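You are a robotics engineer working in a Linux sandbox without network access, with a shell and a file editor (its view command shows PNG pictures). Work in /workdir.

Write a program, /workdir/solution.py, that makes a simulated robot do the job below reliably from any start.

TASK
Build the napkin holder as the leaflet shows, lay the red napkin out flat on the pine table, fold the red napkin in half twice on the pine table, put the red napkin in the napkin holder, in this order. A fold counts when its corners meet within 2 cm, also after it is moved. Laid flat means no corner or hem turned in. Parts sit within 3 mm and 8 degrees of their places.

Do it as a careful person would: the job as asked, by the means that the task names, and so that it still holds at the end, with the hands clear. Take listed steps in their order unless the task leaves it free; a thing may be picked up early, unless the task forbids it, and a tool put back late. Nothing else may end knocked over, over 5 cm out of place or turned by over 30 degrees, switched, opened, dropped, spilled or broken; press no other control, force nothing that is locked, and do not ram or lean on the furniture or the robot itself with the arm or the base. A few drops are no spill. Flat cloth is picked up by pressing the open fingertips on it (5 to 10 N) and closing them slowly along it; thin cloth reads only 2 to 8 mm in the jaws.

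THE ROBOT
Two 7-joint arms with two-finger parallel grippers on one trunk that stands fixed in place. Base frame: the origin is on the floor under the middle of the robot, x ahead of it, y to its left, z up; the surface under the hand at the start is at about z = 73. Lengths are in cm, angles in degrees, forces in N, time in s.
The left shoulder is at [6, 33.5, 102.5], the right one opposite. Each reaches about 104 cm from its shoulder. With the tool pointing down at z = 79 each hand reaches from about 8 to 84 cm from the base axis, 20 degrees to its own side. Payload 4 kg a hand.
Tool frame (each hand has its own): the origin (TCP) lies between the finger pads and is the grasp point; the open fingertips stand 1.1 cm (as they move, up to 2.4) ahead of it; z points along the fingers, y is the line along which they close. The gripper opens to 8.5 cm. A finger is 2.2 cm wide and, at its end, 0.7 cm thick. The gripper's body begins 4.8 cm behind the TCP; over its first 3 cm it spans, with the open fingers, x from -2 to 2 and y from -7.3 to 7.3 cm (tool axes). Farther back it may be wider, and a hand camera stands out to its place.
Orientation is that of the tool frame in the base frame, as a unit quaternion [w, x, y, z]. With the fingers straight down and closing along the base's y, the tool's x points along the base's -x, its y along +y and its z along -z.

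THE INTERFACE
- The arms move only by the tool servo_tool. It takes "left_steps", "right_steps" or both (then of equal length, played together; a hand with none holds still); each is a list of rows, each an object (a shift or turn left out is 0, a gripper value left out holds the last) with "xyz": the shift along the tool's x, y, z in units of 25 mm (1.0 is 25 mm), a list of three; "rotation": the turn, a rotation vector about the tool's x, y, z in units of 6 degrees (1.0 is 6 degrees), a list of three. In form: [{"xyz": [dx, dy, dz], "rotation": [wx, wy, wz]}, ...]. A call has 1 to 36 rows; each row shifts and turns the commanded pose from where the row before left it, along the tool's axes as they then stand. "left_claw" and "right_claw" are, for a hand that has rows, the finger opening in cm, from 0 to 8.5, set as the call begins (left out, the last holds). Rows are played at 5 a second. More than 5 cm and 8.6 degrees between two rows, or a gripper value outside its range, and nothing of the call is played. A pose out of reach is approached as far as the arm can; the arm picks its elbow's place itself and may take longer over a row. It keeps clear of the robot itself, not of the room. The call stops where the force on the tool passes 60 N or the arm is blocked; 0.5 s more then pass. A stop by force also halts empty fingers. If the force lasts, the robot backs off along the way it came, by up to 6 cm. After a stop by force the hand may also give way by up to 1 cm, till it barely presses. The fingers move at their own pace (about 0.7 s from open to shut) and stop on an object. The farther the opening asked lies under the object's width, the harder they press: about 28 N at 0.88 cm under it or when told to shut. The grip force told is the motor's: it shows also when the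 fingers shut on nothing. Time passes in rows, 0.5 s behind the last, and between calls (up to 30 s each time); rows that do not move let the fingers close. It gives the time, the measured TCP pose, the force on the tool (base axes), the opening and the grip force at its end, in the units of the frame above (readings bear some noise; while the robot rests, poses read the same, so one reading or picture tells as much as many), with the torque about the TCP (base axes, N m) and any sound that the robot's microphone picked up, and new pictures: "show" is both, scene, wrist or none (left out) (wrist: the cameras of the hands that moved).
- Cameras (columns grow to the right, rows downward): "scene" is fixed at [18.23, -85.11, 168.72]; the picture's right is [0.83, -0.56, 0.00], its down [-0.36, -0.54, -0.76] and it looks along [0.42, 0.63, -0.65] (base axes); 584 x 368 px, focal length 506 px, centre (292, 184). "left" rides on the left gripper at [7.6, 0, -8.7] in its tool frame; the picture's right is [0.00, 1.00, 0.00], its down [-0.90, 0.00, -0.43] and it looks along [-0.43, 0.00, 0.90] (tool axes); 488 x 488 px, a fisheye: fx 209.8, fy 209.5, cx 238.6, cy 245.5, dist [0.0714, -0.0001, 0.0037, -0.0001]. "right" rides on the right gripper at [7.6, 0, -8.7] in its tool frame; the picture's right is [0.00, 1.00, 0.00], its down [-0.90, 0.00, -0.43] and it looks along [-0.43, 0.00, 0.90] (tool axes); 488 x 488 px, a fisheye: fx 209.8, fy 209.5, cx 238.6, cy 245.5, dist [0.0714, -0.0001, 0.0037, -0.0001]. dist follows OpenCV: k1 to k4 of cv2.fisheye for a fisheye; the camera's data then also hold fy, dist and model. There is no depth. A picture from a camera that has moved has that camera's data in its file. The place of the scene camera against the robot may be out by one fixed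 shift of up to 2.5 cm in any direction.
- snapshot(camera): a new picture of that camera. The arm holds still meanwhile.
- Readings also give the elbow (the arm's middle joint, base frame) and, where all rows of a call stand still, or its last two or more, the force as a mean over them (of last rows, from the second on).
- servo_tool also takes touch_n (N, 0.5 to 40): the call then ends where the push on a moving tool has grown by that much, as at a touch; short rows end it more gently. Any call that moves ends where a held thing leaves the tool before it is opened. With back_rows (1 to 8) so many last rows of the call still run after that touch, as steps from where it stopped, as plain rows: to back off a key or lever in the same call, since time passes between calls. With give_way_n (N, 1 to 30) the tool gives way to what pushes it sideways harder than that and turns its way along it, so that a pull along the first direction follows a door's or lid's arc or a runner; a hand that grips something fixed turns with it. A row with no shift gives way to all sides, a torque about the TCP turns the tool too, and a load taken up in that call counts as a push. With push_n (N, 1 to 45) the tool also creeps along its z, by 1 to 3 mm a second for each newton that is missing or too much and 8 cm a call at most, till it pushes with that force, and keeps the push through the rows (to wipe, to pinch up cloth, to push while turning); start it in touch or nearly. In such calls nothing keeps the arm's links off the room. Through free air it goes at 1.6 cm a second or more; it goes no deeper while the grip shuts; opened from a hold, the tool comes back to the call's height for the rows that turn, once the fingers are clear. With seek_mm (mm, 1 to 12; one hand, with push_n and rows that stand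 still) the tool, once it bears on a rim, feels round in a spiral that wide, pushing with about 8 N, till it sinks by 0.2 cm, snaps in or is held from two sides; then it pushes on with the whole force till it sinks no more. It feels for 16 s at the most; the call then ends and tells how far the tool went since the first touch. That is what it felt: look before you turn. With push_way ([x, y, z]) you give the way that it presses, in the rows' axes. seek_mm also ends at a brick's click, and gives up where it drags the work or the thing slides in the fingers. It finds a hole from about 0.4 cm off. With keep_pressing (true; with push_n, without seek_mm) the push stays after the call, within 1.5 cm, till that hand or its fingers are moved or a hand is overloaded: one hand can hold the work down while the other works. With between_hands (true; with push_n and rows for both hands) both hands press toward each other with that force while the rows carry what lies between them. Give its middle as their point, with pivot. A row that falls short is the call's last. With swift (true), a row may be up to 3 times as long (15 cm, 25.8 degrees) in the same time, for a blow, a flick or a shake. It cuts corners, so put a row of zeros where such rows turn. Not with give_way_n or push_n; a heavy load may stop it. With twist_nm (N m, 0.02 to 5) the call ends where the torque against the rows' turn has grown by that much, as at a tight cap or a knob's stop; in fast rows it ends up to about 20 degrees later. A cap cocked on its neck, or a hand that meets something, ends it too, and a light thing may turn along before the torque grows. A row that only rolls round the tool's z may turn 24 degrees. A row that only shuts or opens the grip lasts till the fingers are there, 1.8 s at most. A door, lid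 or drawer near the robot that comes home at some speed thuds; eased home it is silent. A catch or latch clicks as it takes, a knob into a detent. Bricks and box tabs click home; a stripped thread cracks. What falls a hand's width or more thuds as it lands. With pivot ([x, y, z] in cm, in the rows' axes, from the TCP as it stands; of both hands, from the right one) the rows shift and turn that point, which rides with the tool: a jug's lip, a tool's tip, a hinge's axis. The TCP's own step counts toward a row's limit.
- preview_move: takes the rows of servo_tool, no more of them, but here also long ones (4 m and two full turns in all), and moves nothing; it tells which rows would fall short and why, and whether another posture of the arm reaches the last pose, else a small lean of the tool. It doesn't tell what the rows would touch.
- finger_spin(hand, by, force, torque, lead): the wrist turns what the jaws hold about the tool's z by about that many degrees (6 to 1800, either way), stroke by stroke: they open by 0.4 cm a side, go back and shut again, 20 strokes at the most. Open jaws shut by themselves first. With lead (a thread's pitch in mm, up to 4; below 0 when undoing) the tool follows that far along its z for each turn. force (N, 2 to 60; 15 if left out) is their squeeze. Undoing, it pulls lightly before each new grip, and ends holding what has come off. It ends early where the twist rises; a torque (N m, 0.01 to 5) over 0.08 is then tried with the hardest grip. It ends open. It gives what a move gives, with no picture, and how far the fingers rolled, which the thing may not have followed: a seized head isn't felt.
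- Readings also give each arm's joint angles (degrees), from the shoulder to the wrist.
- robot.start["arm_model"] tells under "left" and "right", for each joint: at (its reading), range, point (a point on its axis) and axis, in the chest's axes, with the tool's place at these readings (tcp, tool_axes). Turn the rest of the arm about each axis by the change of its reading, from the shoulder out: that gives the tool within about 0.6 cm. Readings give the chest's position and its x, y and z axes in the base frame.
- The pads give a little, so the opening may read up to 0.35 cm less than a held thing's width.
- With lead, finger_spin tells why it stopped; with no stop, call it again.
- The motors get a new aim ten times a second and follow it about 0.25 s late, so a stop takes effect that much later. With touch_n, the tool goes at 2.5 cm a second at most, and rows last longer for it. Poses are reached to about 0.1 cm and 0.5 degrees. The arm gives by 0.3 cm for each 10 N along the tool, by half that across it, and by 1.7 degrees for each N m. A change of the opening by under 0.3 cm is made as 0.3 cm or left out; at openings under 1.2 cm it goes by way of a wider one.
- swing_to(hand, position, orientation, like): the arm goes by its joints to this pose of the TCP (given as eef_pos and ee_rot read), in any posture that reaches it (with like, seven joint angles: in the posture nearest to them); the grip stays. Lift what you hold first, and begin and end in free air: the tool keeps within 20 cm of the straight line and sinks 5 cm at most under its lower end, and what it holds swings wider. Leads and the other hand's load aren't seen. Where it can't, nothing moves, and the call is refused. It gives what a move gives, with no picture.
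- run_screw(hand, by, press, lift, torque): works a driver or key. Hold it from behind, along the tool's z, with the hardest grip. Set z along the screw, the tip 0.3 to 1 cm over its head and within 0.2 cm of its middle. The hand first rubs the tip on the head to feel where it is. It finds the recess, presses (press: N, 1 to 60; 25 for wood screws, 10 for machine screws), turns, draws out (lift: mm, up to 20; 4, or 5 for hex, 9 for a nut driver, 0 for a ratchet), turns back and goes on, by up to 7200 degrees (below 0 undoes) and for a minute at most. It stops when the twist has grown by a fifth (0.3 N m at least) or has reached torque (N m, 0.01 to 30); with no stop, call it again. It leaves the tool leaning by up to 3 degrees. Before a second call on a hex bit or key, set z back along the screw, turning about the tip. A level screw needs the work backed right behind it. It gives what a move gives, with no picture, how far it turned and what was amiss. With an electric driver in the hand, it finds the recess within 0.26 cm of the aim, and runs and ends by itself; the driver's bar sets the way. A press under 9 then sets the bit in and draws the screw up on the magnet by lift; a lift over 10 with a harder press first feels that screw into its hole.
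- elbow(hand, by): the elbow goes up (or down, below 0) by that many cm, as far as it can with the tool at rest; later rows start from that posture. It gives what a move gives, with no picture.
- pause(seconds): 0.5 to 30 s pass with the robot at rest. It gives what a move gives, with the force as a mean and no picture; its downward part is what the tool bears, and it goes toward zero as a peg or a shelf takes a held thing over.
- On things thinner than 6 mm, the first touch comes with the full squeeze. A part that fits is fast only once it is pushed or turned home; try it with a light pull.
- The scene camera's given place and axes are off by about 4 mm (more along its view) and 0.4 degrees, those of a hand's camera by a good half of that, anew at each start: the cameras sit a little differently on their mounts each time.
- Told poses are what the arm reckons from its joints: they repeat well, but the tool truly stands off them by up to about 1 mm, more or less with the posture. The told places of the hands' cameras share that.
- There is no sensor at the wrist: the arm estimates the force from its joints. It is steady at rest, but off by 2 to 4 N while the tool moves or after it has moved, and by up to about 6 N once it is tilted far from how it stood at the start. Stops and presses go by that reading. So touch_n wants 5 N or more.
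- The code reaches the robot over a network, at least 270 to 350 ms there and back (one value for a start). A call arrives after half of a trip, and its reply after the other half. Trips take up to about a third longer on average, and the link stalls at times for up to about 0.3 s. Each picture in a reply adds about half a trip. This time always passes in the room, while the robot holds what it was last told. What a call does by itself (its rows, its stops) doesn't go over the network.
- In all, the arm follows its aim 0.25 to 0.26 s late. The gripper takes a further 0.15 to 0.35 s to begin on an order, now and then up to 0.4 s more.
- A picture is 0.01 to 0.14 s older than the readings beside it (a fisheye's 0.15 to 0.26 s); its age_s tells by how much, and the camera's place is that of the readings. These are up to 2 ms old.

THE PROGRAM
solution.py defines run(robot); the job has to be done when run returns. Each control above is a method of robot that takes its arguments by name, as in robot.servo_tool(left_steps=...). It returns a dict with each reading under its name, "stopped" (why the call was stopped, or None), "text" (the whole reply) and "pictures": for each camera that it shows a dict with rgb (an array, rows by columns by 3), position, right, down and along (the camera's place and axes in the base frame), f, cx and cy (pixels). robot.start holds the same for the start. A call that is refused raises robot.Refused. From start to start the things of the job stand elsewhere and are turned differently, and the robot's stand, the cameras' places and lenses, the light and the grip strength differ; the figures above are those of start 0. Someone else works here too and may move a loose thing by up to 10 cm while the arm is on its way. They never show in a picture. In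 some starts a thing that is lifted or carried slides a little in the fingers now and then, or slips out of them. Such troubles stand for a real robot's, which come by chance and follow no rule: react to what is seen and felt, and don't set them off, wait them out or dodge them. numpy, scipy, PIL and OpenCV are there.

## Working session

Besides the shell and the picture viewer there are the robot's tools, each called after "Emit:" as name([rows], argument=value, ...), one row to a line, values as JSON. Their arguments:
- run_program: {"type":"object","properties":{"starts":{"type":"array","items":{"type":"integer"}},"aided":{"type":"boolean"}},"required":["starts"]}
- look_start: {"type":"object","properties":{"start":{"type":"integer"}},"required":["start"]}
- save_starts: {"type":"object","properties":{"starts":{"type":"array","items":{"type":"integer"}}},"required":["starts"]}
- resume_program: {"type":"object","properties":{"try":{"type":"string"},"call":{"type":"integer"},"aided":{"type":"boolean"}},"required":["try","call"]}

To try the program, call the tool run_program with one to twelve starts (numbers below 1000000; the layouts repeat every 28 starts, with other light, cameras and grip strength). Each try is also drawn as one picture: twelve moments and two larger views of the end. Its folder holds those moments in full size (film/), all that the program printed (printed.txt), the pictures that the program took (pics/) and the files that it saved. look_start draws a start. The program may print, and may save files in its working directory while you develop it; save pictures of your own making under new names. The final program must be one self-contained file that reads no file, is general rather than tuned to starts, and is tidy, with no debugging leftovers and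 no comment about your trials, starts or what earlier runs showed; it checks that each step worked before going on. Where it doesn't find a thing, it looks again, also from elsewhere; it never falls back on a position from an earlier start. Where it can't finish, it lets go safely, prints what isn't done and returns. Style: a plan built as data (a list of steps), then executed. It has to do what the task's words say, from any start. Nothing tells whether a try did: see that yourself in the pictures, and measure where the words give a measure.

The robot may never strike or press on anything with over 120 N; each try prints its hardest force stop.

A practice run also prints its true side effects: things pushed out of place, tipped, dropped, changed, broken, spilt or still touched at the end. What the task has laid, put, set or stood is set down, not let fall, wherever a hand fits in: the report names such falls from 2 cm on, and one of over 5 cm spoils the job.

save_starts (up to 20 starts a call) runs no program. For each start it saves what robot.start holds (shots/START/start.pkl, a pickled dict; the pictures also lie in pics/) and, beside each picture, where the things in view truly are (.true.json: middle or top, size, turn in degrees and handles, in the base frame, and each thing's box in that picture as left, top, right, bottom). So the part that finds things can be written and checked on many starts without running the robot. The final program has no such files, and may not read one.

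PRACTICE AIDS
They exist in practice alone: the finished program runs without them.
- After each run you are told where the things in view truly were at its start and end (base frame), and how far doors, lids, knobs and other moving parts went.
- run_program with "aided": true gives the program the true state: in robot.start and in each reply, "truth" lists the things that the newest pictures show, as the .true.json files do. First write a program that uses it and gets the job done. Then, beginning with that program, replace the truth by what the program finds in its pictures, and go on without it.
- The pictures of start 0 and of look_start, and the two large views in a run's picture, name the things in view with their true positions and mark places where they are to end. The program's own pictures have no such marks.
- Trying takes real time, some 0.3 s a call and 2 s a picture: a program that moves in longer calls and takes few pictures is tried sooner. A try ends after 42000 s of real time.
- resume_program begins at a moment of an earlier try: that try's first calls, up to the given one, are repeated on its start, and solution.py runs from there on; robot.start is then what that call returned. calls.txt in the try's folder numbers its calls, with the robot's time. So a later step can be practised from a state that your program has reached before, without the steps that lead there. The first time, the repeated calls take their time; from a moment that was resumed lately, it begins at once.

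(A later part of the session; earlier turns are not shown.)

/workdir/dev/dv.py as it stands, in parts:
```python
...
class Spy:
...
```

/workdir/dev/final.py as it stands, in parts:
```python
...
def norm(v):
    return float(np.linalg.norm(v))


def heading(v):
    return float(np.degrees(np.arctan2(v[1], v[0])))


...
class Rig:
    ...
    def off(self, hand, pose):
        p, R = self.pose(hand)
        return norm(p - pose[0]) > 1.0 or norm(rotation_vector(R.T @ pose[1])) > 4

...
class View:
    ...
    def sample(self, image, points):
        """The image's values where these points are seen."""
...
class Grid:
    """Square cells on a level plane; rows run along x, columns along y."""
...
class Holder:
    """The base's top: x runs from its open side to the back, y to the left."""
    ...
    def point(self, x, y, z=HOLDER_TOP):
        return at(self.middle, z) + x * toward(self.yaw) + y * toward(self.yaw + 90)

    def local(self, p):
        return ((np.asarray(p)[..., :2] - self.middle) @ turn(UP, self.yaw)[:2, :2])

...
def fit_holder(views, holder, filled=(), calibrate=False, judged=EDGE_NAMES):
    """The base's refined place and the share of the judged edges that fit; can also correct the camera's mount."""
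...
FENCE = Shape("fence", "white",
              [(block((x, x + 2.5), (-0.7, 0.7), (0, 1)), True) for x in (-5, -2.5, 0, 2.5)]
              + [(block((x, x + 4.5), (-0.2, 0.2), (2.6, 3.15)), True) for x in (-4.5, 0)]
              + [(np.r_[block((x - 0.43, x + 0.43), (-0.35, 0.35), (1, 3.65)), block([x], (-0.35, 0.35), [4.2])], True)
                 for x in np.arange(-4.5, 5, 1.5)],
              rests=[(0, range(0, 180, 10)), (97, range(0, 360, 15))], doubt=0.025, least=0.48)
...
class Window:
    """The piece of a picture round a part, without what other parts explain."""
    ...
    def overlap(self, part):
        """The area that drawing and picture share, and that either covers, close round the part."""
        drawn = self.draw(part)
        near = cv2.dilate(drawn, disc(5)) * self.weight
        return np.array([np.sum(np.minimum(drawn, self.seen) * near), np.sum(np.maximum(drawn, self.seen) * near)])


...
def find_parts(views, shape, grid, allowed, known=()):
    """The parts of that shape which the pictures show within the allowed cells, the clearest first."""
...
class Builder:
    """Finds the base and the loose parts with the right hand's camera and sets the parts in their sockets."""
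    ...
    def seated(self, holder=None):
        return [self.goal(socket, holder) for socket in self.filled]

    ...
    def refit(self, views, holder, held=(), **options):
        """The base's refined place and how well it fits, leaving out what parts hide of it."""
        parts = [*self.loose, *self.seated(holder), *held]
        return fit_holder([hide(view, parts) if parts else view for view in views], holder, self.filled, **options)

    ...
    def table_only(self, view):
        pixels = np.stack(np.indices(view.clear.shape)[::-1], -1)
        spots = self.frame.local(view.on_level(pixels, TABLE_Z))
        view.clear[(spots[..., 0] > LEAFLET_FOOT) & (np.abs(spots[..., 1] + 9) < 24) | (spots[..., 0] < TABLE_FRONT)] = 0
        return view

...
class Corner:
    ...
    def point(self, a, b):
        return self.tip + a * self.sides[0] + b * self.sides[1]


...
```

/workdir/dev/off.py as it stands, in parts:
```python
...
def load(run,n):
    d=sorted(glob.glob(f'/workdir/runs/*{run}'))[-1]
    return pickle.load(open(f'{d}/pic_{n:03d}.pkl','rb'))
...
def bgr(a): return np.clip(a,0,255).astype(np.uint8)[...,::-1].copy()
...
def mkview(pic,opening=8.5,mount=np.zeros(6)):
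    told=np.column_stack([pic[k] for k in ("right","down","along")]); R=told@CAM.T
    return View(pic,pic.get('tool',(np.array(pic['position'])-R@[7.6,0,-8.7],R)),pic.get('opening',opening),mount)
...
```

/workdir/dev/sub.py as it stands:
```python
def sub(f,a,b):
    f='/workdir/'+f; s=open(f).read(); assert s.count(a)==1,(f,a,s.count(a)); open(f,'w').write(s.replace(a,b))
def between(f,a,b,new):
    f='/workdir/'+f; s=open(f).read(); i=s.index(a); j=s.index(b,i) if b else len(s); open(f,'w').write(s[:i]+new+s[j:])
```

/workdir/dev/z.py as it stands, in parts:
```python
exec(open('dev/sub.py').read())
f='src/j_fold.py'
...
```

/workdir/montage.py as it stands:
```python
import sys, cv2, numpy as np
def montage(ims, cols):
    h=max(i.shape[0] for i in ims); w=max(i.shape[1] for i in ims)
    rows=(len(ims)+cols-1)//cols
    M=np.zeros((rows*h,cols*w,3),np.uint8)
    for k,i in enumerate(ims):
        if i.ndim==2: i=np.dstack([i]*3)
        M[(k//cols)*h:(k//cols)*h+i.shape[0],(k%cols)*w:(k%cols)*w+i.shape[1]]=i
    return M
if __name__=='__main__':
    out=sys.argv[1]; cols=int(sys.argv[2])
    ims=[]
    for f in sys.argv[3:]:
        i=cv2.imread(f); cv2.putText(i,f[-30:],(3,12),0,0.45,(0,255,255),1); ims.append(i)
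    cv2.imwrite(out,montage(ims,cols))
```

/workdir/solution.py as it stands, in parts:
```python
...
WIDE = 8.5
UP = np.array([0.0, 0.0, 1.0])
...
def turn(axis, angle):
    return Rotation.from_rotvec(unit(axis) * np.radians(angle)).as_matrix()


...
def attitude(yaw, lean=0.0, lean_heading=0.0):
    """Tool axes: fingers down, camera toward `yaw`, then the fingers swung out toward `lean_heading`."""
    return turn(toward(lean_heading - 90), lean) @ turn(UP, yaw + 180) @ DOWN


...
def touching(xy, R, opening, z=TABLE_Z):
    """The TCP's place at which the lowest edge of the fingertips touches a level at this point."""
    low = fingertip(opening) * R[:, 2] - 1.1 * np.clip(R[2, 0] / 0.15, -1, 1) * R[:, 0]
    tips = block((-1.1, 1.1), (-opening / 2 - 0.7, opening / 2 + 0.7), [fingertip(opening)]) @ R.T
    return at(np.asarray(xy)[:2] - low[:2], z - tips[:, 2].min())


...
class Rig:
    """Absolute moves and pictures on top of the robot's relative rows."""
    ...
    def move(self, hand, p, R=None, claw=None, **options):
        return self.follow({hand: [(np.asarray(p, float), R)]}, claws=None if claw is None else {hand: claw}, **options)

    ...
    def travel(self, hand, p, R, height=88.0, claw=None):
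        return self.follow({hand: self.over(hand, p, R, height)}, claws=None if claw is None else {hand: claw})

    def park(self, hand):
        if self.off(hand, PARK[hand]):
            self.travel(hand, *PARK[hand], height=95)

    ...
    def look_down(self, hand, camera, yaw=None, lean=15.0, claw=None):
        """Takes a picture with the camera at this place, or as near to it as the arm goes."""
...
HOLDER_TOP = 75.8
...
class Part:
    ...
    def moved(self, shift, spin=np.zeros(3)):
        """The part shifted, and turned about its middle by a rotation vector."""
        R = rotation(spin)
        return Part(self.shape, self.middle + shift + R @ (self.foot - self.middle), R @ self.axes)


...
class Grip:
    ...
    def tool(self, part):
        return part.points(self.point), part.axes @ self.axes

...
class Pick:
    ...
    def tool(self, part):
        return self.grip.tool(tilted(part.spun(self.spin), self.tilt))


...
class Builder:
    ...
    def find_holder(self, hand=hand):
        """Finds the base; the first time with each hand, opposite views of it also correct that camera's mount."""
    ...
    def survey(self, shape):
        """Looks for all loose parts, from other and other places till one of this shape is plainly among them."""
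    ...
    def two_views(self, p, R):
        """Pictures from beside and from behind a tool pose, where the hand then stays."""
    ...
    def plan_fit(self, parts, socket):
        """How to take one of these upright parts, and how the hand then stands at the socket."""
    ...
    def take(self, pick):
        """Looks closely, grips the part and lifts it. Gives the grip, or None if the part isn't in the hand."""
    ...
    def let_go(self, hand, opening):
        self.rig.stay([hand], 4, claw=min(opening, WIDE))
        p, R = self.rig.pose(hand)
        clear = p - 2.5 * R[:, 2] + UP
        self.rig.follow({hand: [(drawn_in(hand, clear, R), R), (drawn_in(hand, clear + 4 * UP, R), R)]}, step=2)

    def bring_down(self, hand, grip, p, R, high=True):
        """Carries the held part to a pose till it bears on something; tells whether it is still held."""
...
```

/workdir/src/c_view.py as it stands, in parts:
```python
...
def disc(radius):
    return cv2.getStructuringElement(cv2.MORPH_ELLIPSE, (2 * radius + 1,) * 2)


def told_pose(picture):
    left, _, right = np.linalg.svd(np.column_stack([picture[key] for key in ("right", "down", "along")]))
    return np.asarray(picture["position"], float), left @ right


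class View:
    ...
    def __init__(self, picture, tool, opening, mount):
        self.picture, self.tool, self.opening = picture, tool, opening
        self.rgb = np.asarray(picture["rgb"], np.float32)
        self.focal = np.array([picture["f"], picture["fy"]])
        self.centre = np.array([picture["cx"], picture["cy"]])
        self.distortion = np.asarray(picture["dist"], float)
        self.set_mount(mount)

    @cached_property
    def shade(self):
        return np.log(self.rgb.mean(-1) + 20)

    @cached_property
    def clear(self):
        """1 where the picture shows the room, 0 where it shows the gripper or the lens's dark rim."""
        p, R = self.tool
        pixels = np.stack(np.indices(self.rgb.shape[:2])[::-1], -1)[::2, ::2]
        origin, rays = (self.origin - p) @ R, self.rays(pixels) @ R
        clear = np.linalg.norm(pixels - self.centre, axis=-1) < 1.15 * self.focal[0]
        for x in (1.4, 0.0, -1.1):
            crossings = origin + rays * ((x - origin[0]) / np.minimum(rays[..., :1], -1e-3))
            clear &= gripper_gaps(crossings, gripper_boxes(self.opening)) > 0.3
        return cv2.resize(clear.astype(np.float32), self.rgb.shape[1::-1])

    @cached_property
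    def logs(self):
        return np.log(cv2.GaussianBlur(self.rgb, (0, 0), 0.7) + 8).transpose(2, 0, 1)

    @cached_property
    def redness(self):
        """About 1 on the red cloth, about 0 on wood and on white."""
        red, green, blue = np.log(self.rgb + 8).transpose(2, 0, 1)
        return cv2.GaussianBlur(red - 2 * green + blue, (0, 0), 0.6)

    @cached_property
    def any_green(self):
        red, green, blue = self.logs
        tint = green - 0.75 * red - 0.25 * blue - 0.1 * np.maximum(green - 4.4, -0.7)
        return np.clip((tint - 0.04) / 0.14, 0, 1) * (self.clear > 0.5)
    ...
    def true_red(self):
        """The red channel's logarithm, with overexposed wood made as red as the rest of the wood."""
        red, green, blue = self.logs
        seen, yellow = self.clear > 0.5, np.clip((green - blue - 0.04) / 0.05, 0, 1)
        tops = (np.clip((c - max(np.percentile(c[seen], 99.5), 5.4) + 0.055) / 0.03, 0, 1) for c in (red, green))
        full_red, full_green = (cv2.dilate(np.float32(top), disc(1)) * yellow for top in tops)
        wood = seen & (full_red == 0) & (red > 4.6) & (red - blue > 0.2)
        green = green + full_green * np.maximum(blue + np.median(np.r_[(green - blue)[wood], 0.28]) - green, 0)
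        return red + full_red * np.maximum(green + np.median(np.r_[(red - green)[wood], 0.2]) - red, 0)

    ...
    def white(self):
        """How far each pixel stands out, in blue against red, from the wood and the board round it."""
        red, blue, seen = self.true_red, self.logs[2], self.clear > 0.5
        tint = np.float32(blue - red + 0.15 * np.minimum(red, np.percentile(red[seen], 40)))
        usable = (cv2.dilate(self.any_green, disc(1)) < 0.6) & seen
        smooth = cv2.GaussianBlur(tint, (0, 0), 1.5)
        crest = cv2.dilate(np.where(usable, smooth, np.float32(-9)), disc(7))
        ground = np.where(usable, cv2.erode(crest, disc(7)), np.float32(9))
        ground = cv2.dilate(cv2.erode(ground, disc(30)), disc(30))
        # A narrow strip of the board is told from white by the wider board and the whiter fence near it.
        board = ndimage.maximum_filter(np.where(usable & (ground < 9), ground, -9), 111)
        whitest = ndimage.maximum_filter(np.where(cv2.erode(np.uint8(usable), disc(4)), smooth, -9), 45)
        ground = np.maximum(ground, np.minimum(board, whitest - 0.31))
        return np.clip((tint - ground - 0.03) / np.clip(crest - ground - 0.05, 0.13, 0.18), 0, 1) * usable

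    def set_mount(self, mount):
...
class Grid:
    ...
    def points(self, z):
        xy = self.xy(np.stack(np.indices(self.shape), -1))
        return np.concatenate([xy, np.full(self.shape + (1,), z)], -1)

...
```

View /workdir/v/a.png

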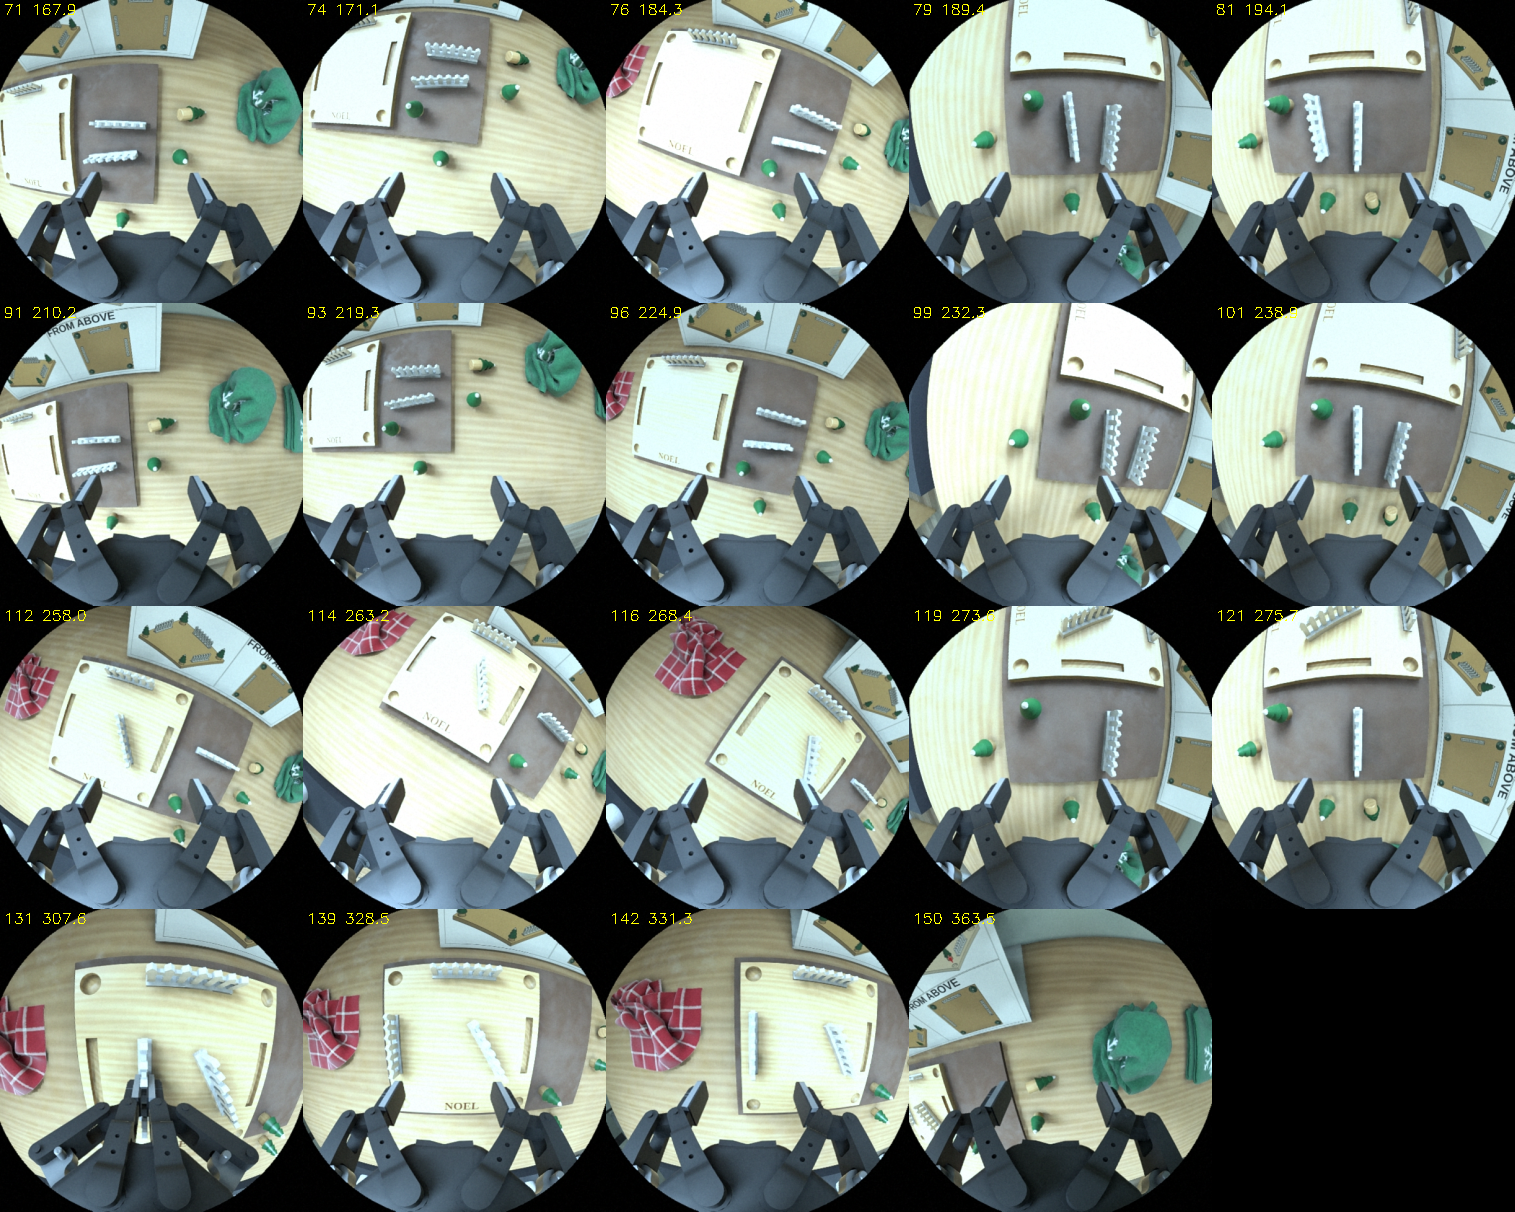

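```bash
cd /workdir && cat runs/076_start1145/pics/114_right.json | head -c 700; echo; cat >> dev/off.py <<'E'
def loadpic(run,n,cam='right'):
    import json
    f=glob.glob(f'/workdir/runs/{run}/pics/{n:03d}_{cam}.png')[0]; p=json.load(open(f[:-4]+'.json')); p['rgb']=cv2.imread(f)[...,::-1].copy(); return p
E
ls runs/076_start1145/pics | grep png | sed 's/_right.png//' | tr '\n' ' ' | cut -c1-900
cat > /tmp/a.py <<'E'
exec(open('/workdir/dev/off.py').read())
ims=[]
for n in map(int,sys.argv[1:]):
    v=mkview(loadpic('076_start1145',n)); c=np.s_[0:360,60:420]
    ims+=[bgr(v.rgb)[c], cv2.cvtColor(np.uint8(v.white*255),cv2.COLOR_GRAY2BGR)[c]]
cv2.imwrite('v/a.png',montage(ims,4))
E
python /tmp/a.py 76 112 114 116 139 142
```

```text
{"position": [50.99, -4.51, 101.99], "right": [0.5462, -0.8377, 0.0006], "down": [-0.8233, -0.5366, 0.185], "along": [-0.1547, -0.1016, -0.9827], "f": 209.8, "cx": 238.6, "cy": 245.5, "fy": 209.5, "dist": [0.0714, -0.0001, 0.0037, -0.0001], "model": "fisheye", "age_s": 0.21}
000_left.png 000 000_scene.png 005_left.png 007_left.png 010_left.png 014 017 020 022 025 027 030 032 044 053 056 059 061 071 074 076 079 081 091 093 096 099 101 112 114 116 119 121 131 139 142 150 152 154 157 159 161 163 166 168 170 173 175 177 180 182 190 192 194 197 199 201 203 205 208 210 212 214 217 219 221 223 225 228 230 232 234 236 239 241 243 245 247 250 252 254 256 258 260 263 265 267 269 271 273 275 278 280 282 284 287 289 291 293 295 297 299 301 304 306 308 310 312 314 317 319 321 323 325 327 329 331 334 336 338 340 342 344 347 349 351 353 355 357 359 361 364 366 368 370 372 374 377 379 381 384 386 388 390 392 394 396 398 400 403 405 407 409 411 413 415 417 419 423 426 428 430 432 439 441 443 446 448 450 452 454 456 458 460 462 464 466 468 471 473 477 479 481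 483 485 487 489 491 493 496 498 500 
```

View /workdir/v/a.png

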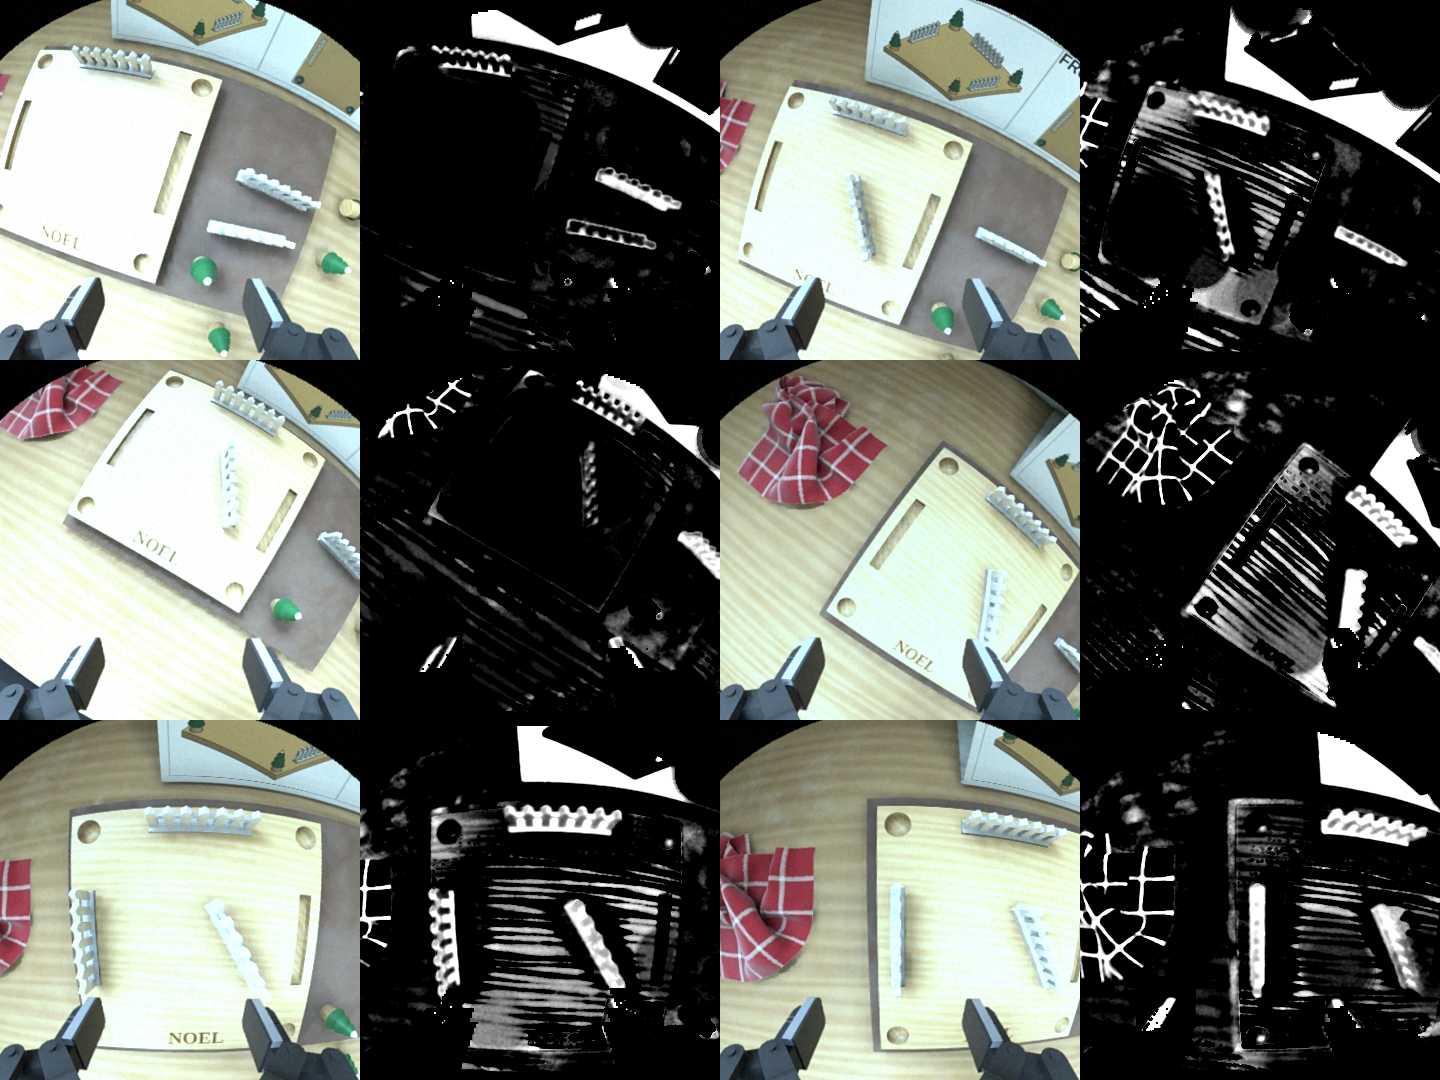

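```bash
cd /workdir && cat > /tmp/a.py <<'E'
exec(open('/workdir/dev/off.py').read())
H=Holder(np.array([63.3,-0.6]),3)
for n in (14,17,20,22,25,27,44,53,56,71,74,76,79,91,96,112,114,116,131,139,142,150,152,154,157,159,161,163,166,168,170):
    v=mkview(loadpic('076_start1145',n)); px=np.stack(np.indices((488,488))[::-1],-1); r=np.linalg.norm(px-v.centre,axis=-1)
    P=np.array([H.point(x,y) for x in range(-8,9,2) for y in range(-8,9,2)]); ok=v.sample(v.clear,P)>0.9
    print(n,np.round(H.local(v.origin)),round(v.origin[2]),'mean',round(v.rgb[r<270].mean()),'centre',round(v.rgb[r<120].mean()),'grip',v.rgb[440:480,220:260].mean((0,1)).round(),'base',np.median(v.sample(v.rgb,P)[ok],0) if ok.any() else '')
E
python /tmp/a.py
```

```text
14 [ -1. -15.] 107 mean 145 centre 175 grip [ 95. 120. 141.] base [225.70215 254.55566 243.53906]
17 [-0. -5.] 100 mean 137 centre 198 grip [24. 29. 28.] base [230.49414 254.55176 235.49316]
20 [-2.  4.] 100 mean 148 centre 194 grip [41. 49. 52.] base [240.9375  254.53125 235.5625 ]
22 [  6. -20.] 102 mean 136 centre 145 grip [ 71.  90. 105.] base [227.28223 253.76562 235.0625 ]
25 [ -4. -34.] 102 mean 141 centre 172 grip [61. 78. 91.] base [241.69531 254.625   254.66699]
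27 [-16. -16.] 102 mean 162 centre 196 grip [114. 142. 167.] base [227.42188 254.5332  254.4873 ]
44 [5. 2.] 92 mean 155 centre 195 grip [ 70.  89. 104.] base [246.5625  253.72559 245.6416 ]
53 [ 2. -4.] 97 mean 159 centre 216 grip [ 79. 100. 117.] base [236.63086 254.1875  243.70508]
56 [11. -4.] 97 mean 161 centre 189 grip [ 72.  91. 106.] base [254.1377  254.4375  253.39746]
71 [  1. -29.] 100 mean 139 centre 152 grip [64. 81. 95.] base [240.34375 254.34375 254.10547]
74 [-13. -25.] 100 mean 161 centre 191 grip [ 93. 117. 137.] base [240.2417  254.3916  254.36719]
76 [ -4. -13.] 100 mean 167 centre 195 grip [109. 136. 159.] base [254.39355 254.57031 254.40332]
79 [ -7. -21.] 96 mean 146 centre 142 grip [67. 84. 97.] base [227.52734 254.55078 254.47656]
91 [  3. -34.] 103 mean 138 centre 166 grip [56. 71. 83.] base [250.94922 254.5     254.51562]
96 [ -2. -18.] 103 mean 144 centre 165 grip [ 87. 110. 129.] base [227.0625  254.3125  251.40625]
112 [ 1. -7.] 102 mean 154 centre 198 grip [100. 126. 147.] base [239.51758 254.41406 241.53125]
114 [-12.  -3.] 102 mean 176 centre 223 grip [111. 139. 163.] base [251.67578 254.375   253.83008]
116 [-3.  9.] 102 mean 148 centre 211 grip [ 86. 109. 128.] base [228.98535 253.36719 228.1875 ]
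131 [6. 5.] 90 mean 142 centre 181 grip [50. 63. 72.] base [223.3125  239.375   202.61719]
139 [3. 2.] 97 mean 152 centre 224 grip [ 70.  88. 102.] base [242.14844 254.29688 233.61133]
142 [ 3. 11.] 96 mean 143 centre 201 grip [66. 83. 97.] base [239.125   254.44629 234.9961 ]
150 [ 13. -42.] 100 mean 114 centre 139 grip [35. 46. 52.] base [236.16406 251.23438 229.38867]
152 [ -1. -38.] 100 mean 130 centre 168 grip [49. 63. 72.] base [235.78125 253.87744 252.67041]
154 [  8. -26.] 100 mean 134 centre 137 grip [61. 78. 90.] base [240.28809 254.01709 236.76904]
157 [  3. -18.] 100 mean 154 centre 164 grip [ 90. 113. 131.] base [253.66797 254.2461  252.84375]
159 [ -7. -32.] 100 mean 152 centre 185 grip [ 70.  88. 103.] base [250.1582  254.02637 254.13232]
161 [-19. -14.] 100 mean 177 centre 217 grip [119. 150. 176.] base [247.9248  254.4375  254.41992]
163 [-15.  -4.] 100 mean 173 centre 217 grip [104. 130. 152.] base [240.4375  254.60938 253.66992]
166 [1. 6.] 100 mean 156 centre 223 grip [ 92. 116. 136.] base [247.90625 254.8125  245.09375]
168 [-21.  12.] 100 mean 167 centre 220 grip [ 91. 114. 135.] base [240.15527 254.41406 247.85938]
170 [-29. -20.] 100 mean 162 centre 203 grip [116. 146. 171.] base [232.91406 253.96875 253.48242]
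```

```bash
cd /workdir && rm -rf dev/src_v2 && cp -r src dev/src_v2 && python - <<'E'
exec(open('dev/sub.py').read())
sub('src/c_view.py','''def told_pose(picture):''','''def backdrop(image, usable):
    """The level of the wide surfaces in an image, without the small things on them."""
    crest = cv2.dilate(np.where(usable, image, np.float32(-9)), disc(7))
    level = np.where(usable, cv2.erode(crest, disc(7)), np.float32(9))
    return cv2.morphologyEx(level, cv2.MORPH_OPEN, disc(30))


def told_pose(picture):''')
between('src/c_view.py','''    @cached_property
    def true_red(self):''','''        wood = seen &''','''    @cached_property
    def overexposed(self):
        """Where the red channel is at its limit, and where the green one is."""
        limits = [max(np.percentile(channel[self.clear > 0.5], 99.5), 5.4) for channel in self.logs[:2]]
        return [np.float32(np.clip((channel - limit + 0.055) / 0.03, 0, 1)) for channel, limit in zip(self.logs, limits)]

    @cached_property
    def yellow(self):
        return np.clip((self.logs[1] - self.logs[2] - 0.04) / 0.05, 0, 1)

    @cached_property
    def glare(self):
        """1 where the wood is so bright that the picture can't tell it from white."""
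        blue, (full_red, full_green) = self.logs[2], self.overexposed
        no_brighter = np.clip((backdrop(blue, self.clear > 0.5) - blue + 0.07) / 0.03, 0, 1)
        return full_red * full_green * (1 - self.yellow) * no_brighter

    @cached_property
    def true_red(self):
        """The red channel's logarithm, with overexposed wood made as red as the rest of the wood."""
        (red, green, blue), seen = self.logs, self.clear > 0.5
        full_red, full_green = (cv2.dilate(full, disc(1)) * (self.yellow + self.glare) for full in self.overexposed)
''')
sub('src/c_view.py','''        crest = cv2.dilate(np.where(usable, smooth, np.float32(-9)), disc(7))
        ground = np.where(usable, cv2.erode(crest, disc(7)), np.float32(9))
        ground = cv2.dilate(cv2.erode(ground, disc(30)), disc(30))
''','''        crest, ground = cv2.dilate(np.where(usable, smooth, np.float32(-9)), disc(7)), backdrop(smooth, usable)
''')
E
sed -n '/def true_red/,/def white/p' src/c_view.py
cat > /tmp/a.py <<'E'
exec(open('/workdir/dev/off.py').read())
ims=[]
for n in map(int,sys.argv[1:]):
    v=mkview(loadpic('076_start1145',n)) if n>50 else mkview(load('073_start1112',n)[0]['right']); c=np.s_[0:360,60:420]
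    m=cv2.cvtColor(np.uint8(v.white*255),cv2.COLOR_GRAY2BGR); m[...,0]=np.maximum(m[...,0],v.glare*160)
    ims+=[bgr(v.rgb)[c], m[c]]
cv2.imwrite('v/a.png',montage(ims,4))
E
python /tmp/a.py 76 112 114 116 139 142 96 42
```

```text
    def true_red(self):
        """The red channel's logarithm, with overexposed wood made as red as the rest of the wood."""
        (red, green, blue), seen = self.logs, self.clear > 0.5
        full_red, full_green = (cv2.dilate(full, disc(1)) * (self.yellow + self.glare) for full in self.overexposed)
        wood = seen & (full_red == 0) & (red > 4.6) & (red - blue > 0.2)
        green = green + full_green * np.maximum(blue + np.median(np.r_[(green - blue)[wood], 0.28]) - green, 0)
        return red + full_red * np.maximum(green + np.median(np.r_[(red - green)[wood], 0.2]) - red, 0)

    @cached_property
    def white(self):
```

View /workdir/v/a.png

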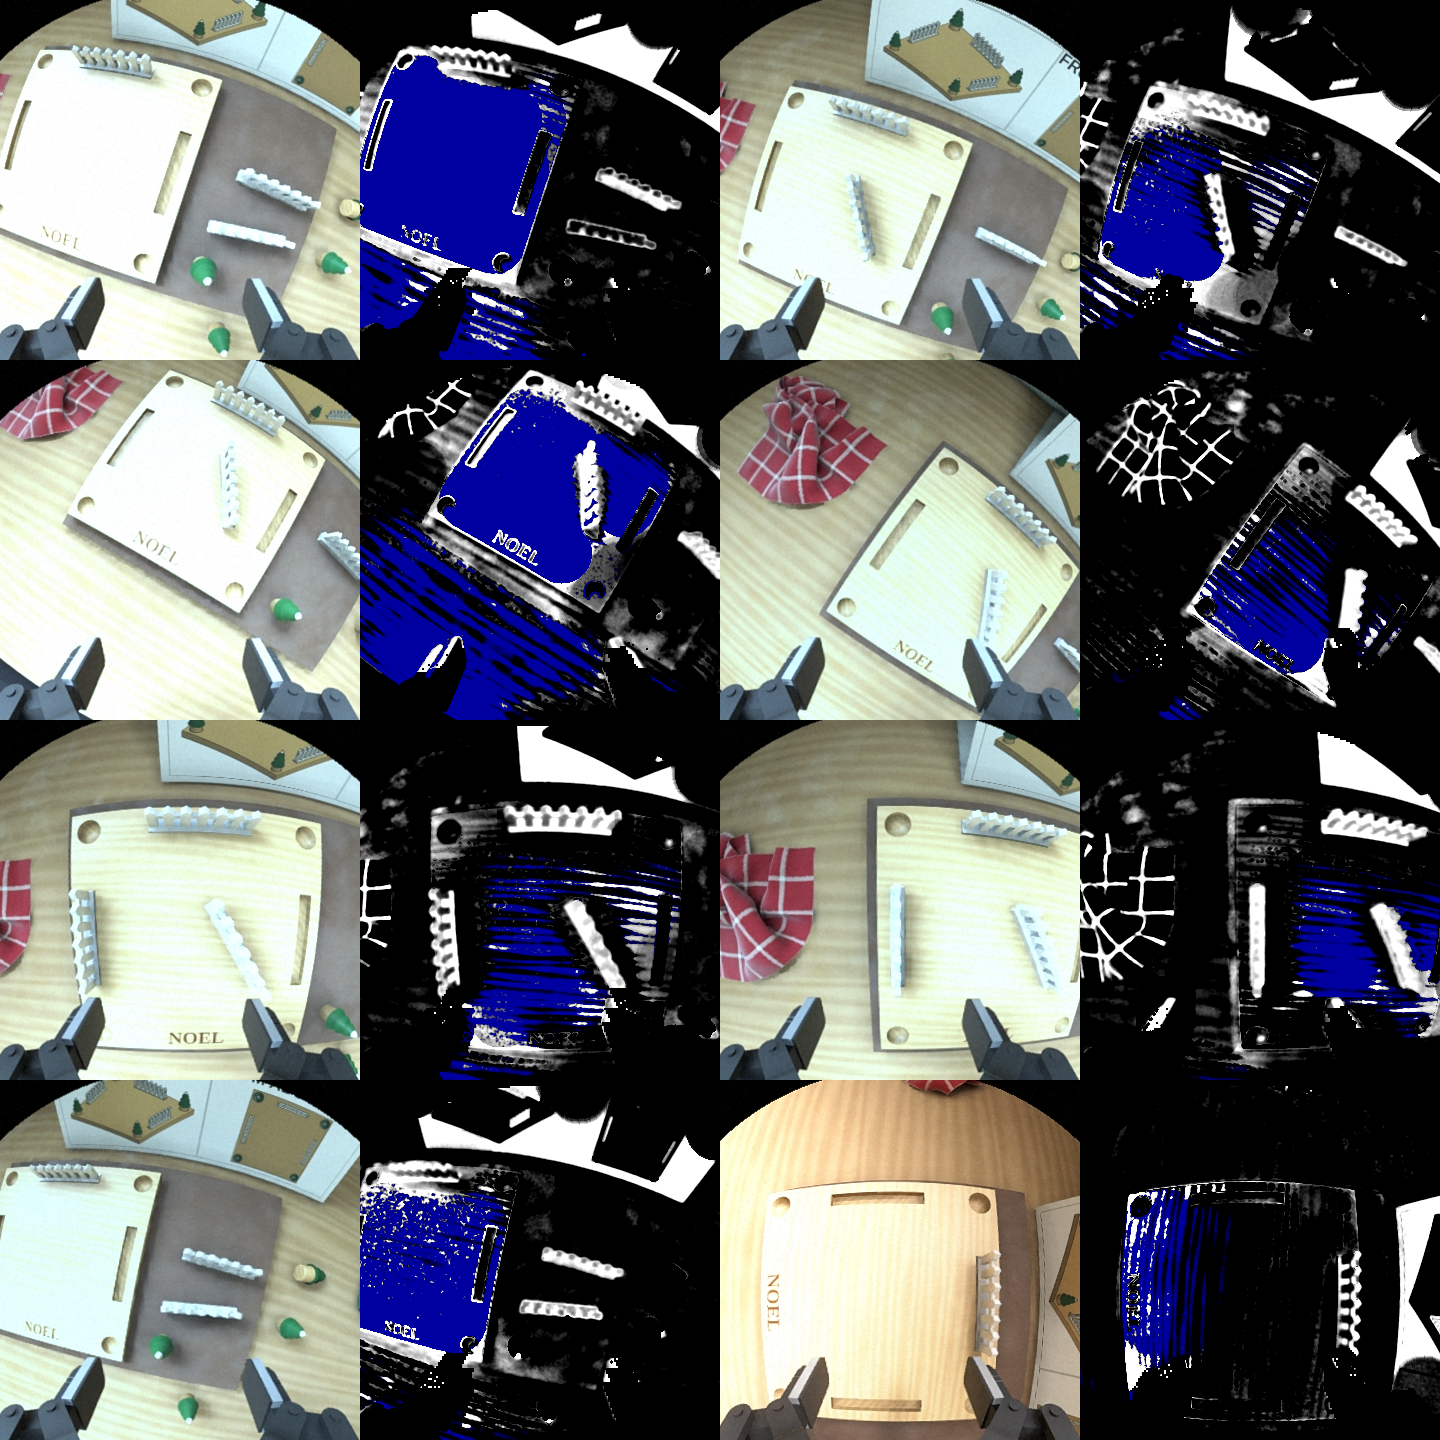

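```bash
cd /workdir && cat > dev/t_glare.py <<'E'
import sys,os
exec(open('/workdir/dev/off.py').read())
if len(sys.argv)>1 and sys.argv[1]=='old':
    for _f in sorted(glob.glob('/workdir/dev/src_v2/*.py')): exec(open(_f).read())
RUN='076_start1145'
vs=[mkview(loadpic(RUN,n)) for n in (14,17,20)]; H,sh=fit_holder(vs,Holder(np.array([63.3,-0.6]),3),calibrate=True); M=vs[0].mount
b=Builder(None); b.frame=b.holder=H; b.filled=['back','left']
V=lambda n:b.table_only(mkview(loadpic(RUN,n),8.5,M))
E
cat > /tmp/a.py <<'E'
exec(open('/workdir/dev/t_glare.py').read())
vs=[V(139),V(142)]; b.holder,sh=b.refit(vs,H)
g=Grid(H.middle,14,0.4); F=find_parts(vs,FENCE,g,np.ones(g.shape),b.seated()); print([(np.round(H.local(f.middle),1),round(f.foot[2],1),round(f.tilt),round(heading(f.axes[:,0])),round(f.match,2)) for f in F])
ns=sorted(int(f.split('/')[-1][:3]) for f in glob.glob(f'runs/{RUN}/pics/*right.png')); o=[]
for n in ns:
    if 110<n<226:
        v=V(n); s,c=Window(v,F[0],b.seated()).overlap(F[0]); o.append(f'{n}@{np.round(H.local(v.origin)).astype(int).tolist()},{round(v.origin[2])}:{s/(c+10):.2f}')
print(*o)
E
python /tmp/a.py old; python /tmp/a.py
```

```text
[(array([-0.7, -3.7]), np.float64(75.8), 0, 35, 0.72)]
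112@[2, -8],102:0.50 114@[-12, -4],102:0.21 116@[-3, 8],102:0.75 119@[-6, -21],95:0.17 121@[3, -21],96:0.24 131@[6, 5],90:0.76 139@[3, 2],96:0.82 142@[3, 11],96:0.64 150@[13, -43],100:0.09 152@[-1, -39],100:0.07 154@[8, -27],100:0.15 157@[3, -18],100:0.20 159@[-7, -32],100:0.13 161@[-19, -14],100:0.26 163@[-15, -4],100:0.18 166@[1, 6],100:0.65 168@[-21, 11],100:0.56 170@[-29, -21],100:0.03 173@[-29, -40],100:0.00 175@[-11, -48],100:0.02 177@[5, -32],100:0.18 180@[5, -46],100:0.14 182@[-9, -25],100:0.13 190@[7, -14],103:0.07 192@[-7, -10],103:0.04 194@[2, 2],103:0.11 197@[13, -39],96:0.00 199@[18, -32],96:0.00 201@[6, -20],102:0.18 203@[-4, -35],102:0.02 205@[-16, -17],102:0.01 208@[-12, -7],102:0.03 210@[4, 3],102:0.12 212@[-18, 9],102:0.20 214@[-26, -23],102:0.00 217@[-26, -43],102:0.00 219@[-8, -50],102:0.02 221@[8, -35],102:0.08 223@[8, -48],102:0.14 225@[-6, -27],102:0.01
[(array([-0.8, -3.8]), np.float64(75.8), 0, 36, 0.76)]
112@[2, -8],102:0.61 114@[-12, -4],102:0.65 116@[-3, 8],102:0.76 119@[-6, -21],95:0.30 121@[3, -21],96:0.33 131@[6, 5],90:0.80 139@[3, 2],96:0.82 142@[3, 11],96:0.71 150@[13, -43],100:0.59 152@[-1, -39],100:0.07 154@[8, -27],100:0.18 157@[3, -18],100:0.48 159@[-7, -32],100:0.18 161@[-19, -14],100:0.59 163@[-15, -4],100:0.73 166@[1, 6],100:0.72 168@[-21, 11],100:0.78 170@[-29, -21],100:0.17 173@[-29, -40],100:0.00 175@[-11, -48],100:0.02 177@[5, -32],100:0.21 180@[5, -46],100:0.24 182@[-9, -25],100:0.36 190@[7, -14],103:0.07 192@[-7, -10],103:0.34 194@[2, 2],103:0.18 197@[13, -39],96:0.00 199@[18, -32],96:0.00 201@[6, -20],102:0.23 203@[-4, -35],102:0.18 205@[-16, -17],102:0.24 208@[-12, -7],102:0.16 210@[4, 3],102:0.15 212@[-18, 9],102:0.14 214@[-26, -23],102:0.07 217@[-26, -43],102:0.00 219@[-8, -50],102:0.06 221@[8, -35],102:0.11 223@[8, -48],102:0.19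 225@[-6, -27],102:0.09
```

```bash
cd /workdir && python - <<'E'
exec(open('dev/sub.py').read())
between('src/c_view.py','''    @cached_property
    def overexposed(self):''','''        wood = seen &''','''    def at_limit(self, channel):
        limit = max(np.percentile(self.logs[channel][self.clear > 0.5], 99.5), 5.4)
        return np.float32(np.clip((self.logs[channel] - limit + 0.055) / 0.03, 0, 1))

    @cached_property
    def yellow(self):
        return np.clip((self.logs[1] - self.logs[2] - 0.04) / 0.05, 0, 1)

    @cached_property
    def burnt(self):
        """1 where the picture is overexposed to white."""
        return self.at_limit(1) * (1 - self.yellow)

    @cached_property
    def glare(self):
        """What is burnt because the wide wooden surface there is so bright."""
        surface = cv2.dilate(backdrop(self.logs[2], self.clear > 0.5) * (self.clear > 0.5), disc(14))
        return self.burnt * np.clip((surface - self.logs[2] + 0.07) / 0.03, 0, 1)

    @cached_property
    def true_red(self):
        """The red channel's logarithm, with overexposed wood made as red as the rest of the wood."""
        (red, green, blue), seen = self.logs, self.clear > 0.5
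        full_red, full_green = (cv2.dilate(self.at_limit(k), disc(1)) * self.yellow + self.glare for k in (0, 1))
''')
sub('src/c_view.py','''        return np.clip((tint - ground - 0.03) / np.clip(crest - ground - 0.05, 0.13, 0.18), 0, 1) * usable
''','''        bluer = (tint - ground - 0.03) / np.clip(crest - ground - 0.05, 0.13, 0.18)
        return np.clip(bluer, self.burnt - self.glare, 1) * usable
''')
E
python /tmp/a.py | cut -c1-480
cat > /tmp/b.py <<'E'
exec(open('/workdir/dev/t_glare.py').read())
ims=[]
for n in map(int,sys.argv[1:]):
    v=V(n); c=np.s_[0:360,60:420]
    m=cv2.cvtColor(np.uint8(v.white*255),cv2.COLOR_GRAY2BGR); m[...,0]=np.maximum(m[...,0],v.glare*100)
    ims+=[m[c]]
cv2.imwrite('v/a.png',montage(ims,4))
E
python /tmp/b.py 76 112 114 116 139 142 96 166
```

```text
[(array([-0.5, -3.3]), np.float64(75.9), 20, 34, 0.64)]
112@[2, -8],102:0.40 114@[-12, -4],102:0.16 116@[-3, 8],102:0.62 119@[-6, -21],95:0.34 121@[3, -21],96:0.37 131@[6, 5],90:0.70 139@[3, 2],96:0.78 142@[3, 11],96:0.50 150@[13, -43],100:0.49 152@[-1, -39],100:0.15 154@[8, -27],100:0.27 157@[3, -18],100:0.34 159@[-7, -32],100:0.29 161@[-19, -14],100:0.31 163@[-15, -4],100:0.25 166@[1, 6],100:0.34 168@[-21, 11],100:0.39 170@[-29, -21],100:0.19 173@[-29, -40],100:0.00 175@[-11, -48],100:0.06 177@[5, -32],100:0.27 180@[5, -46],100:
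```

View /workdir/v/a.png

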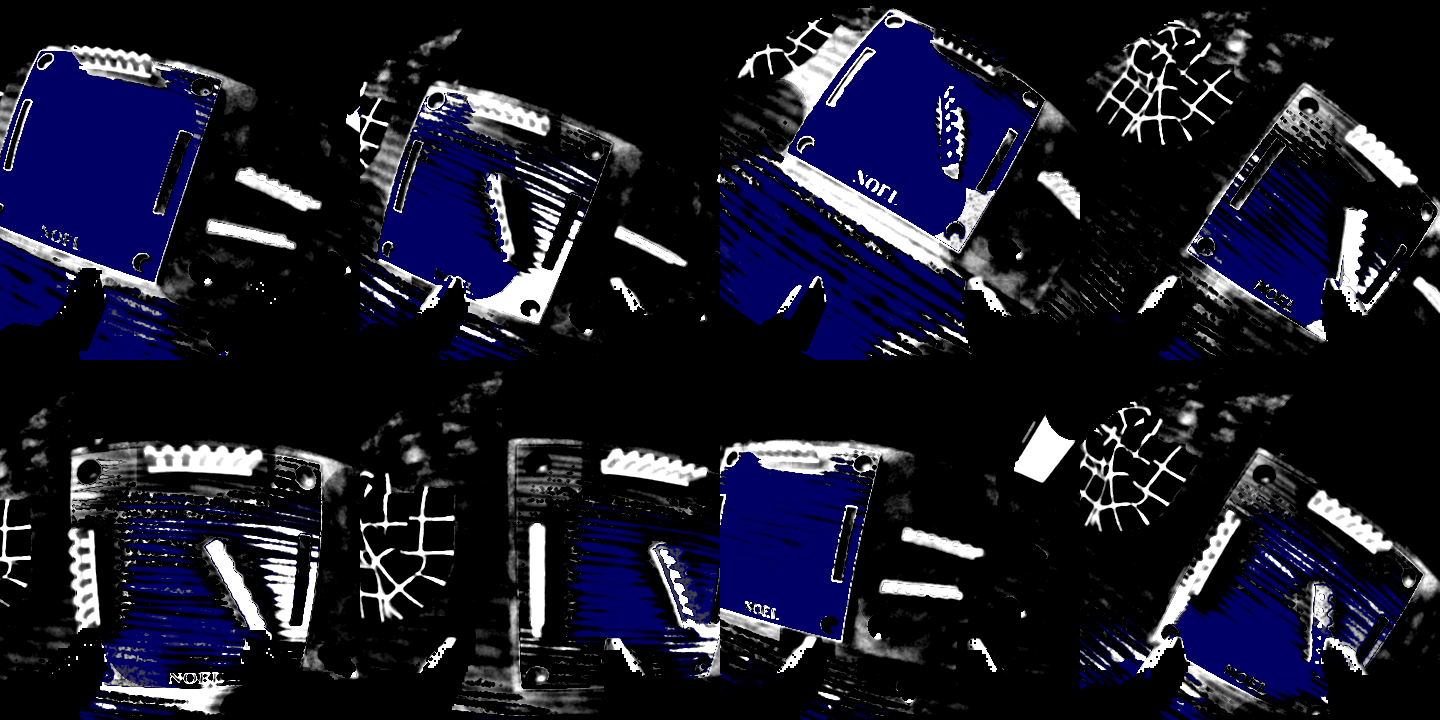

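```bash
cd /workdir && cat > /tmp/a.py <<'E'
exec(open('/workdir/dev/off.py').read())
import os
R={}
for d in sorted(glob.glob('runs/0[4-7]*_start*')):
    s=int(d.split('start')[1]); fs=sorted(glob.glob(d+'/pics/0[0-3]*_right.png'))[1:7]
    if len(fs)<6: continue
    ims=[cv2.imread(f) for f in fs]
    R[s]=(round(float(np.mean([((i[...,1]>248)&(i[...,0]>232)).mean() for i in ims])),3),np.round(np.mean([i[100:300,100:400].mean((0,1)) for i in ims],0)[::-1]).astype(int).tolist())
o=sorted(R.items(),key=lambda x:-x[1][0]); print(len(o),o[:14],[x[1][0] for x in o[14::8]])
E
python /tmp/a.py
cat > dev/sol_data.py <<'E'
exec(open('/workdir/dev/off.py').read())
import os,random
random.seed(int(os.getcwd().split('start')[-1]))
def run(robot):
    global SPY
    SPY=spy=Spy(robot); rig=Rig(spy); b=Builder(rig); rig.park('left'); b.find_holder(); b.survey(FENCE); out=[]
    def shots():
        for pl in ((3,10,97),(6,1,96),(-3,5,97),(-6,-4,98),(-12,-6,102),(4,4,102),(-18,10,102)):
            rig.look_down('right',b.holder.point(*pl),claw=WIDE); out.append((pl,spy.n))
        pickle.dump((out,rig.mounts['right'],b.holder.middle,b.holder.yaw),open('data.pkl','wb'))
    for _ in range(4):
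        pick,end=b.plan_fit([p for p in b.loose if p.shape is FENCE and p.tilt<45],'right'); grip=b.take(pick)
        if grip: break
        b.survey(FENCE)
    pose=Part(FENCE,b.holder.point(random.uniform(-6,2),random.uniform(-6,2)),turn(UP,random.uniform(0,70)))
    if b.bring_down('right',grip,*grip.tool(pose)): b.let_go('right',3.2)
    shots()
    b.two_views(*grip.tool(pose)); out.append(('close',spy.n))
    R=attitude(heading(pose.axes[:,0])); a=touching(pose.points((0,-3,0)),R,0,HOLDER_TOP+3.0)
    rig.travel('right',a,R,claw=0); rig.move('right',a+5*pose.axes[:,1],R,step=0.5,touch_n=8)
    shots()
    b.two_views(*grip.tool(pose.moved(2.5*pose.axes[:,1]))); out.append(('close',spy.n))
    pickle.dump((out,rig.mounts['right'],b.holder.middle,b.holder.yaw),open('data.pkl','wb'))
E
cp src/c_view.py dev/c_view_try2.py; cp dev/src_v2/c_view.py src/; cp dev/sol_data.py solution.py
```

```text
103 [(1002, (0.104, [204, 191, 161])), (1145, (0.101, [176, 188, 173])), (1149, (0.074, [208, 191, 164])), (1106, (0.071, [181, 170, 149])), (1078, (0.055, [207, 189, 155])), (1004, (0.049, [203, 188, 155])), (1113, (0.046, [212, 188, 146])), (1005, (0.045, [201, 174, 129])), (1119, (0.045, [210, 179, 137])), (1084, (0.044, [211, 193, 167])), (1120, (0.036, [205, 183, 155])), (1147, (0.035, [210, 193, 156])), (1107, (0.034, [189, 159, 117])), (3, (0.033, [200, 166, 124]))] [0.032, 0.03, 0.016, 0.008, 0.006, 0.004, 0.002, 0.001, 0.001, 0.0, 0.0, 0.0]
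```

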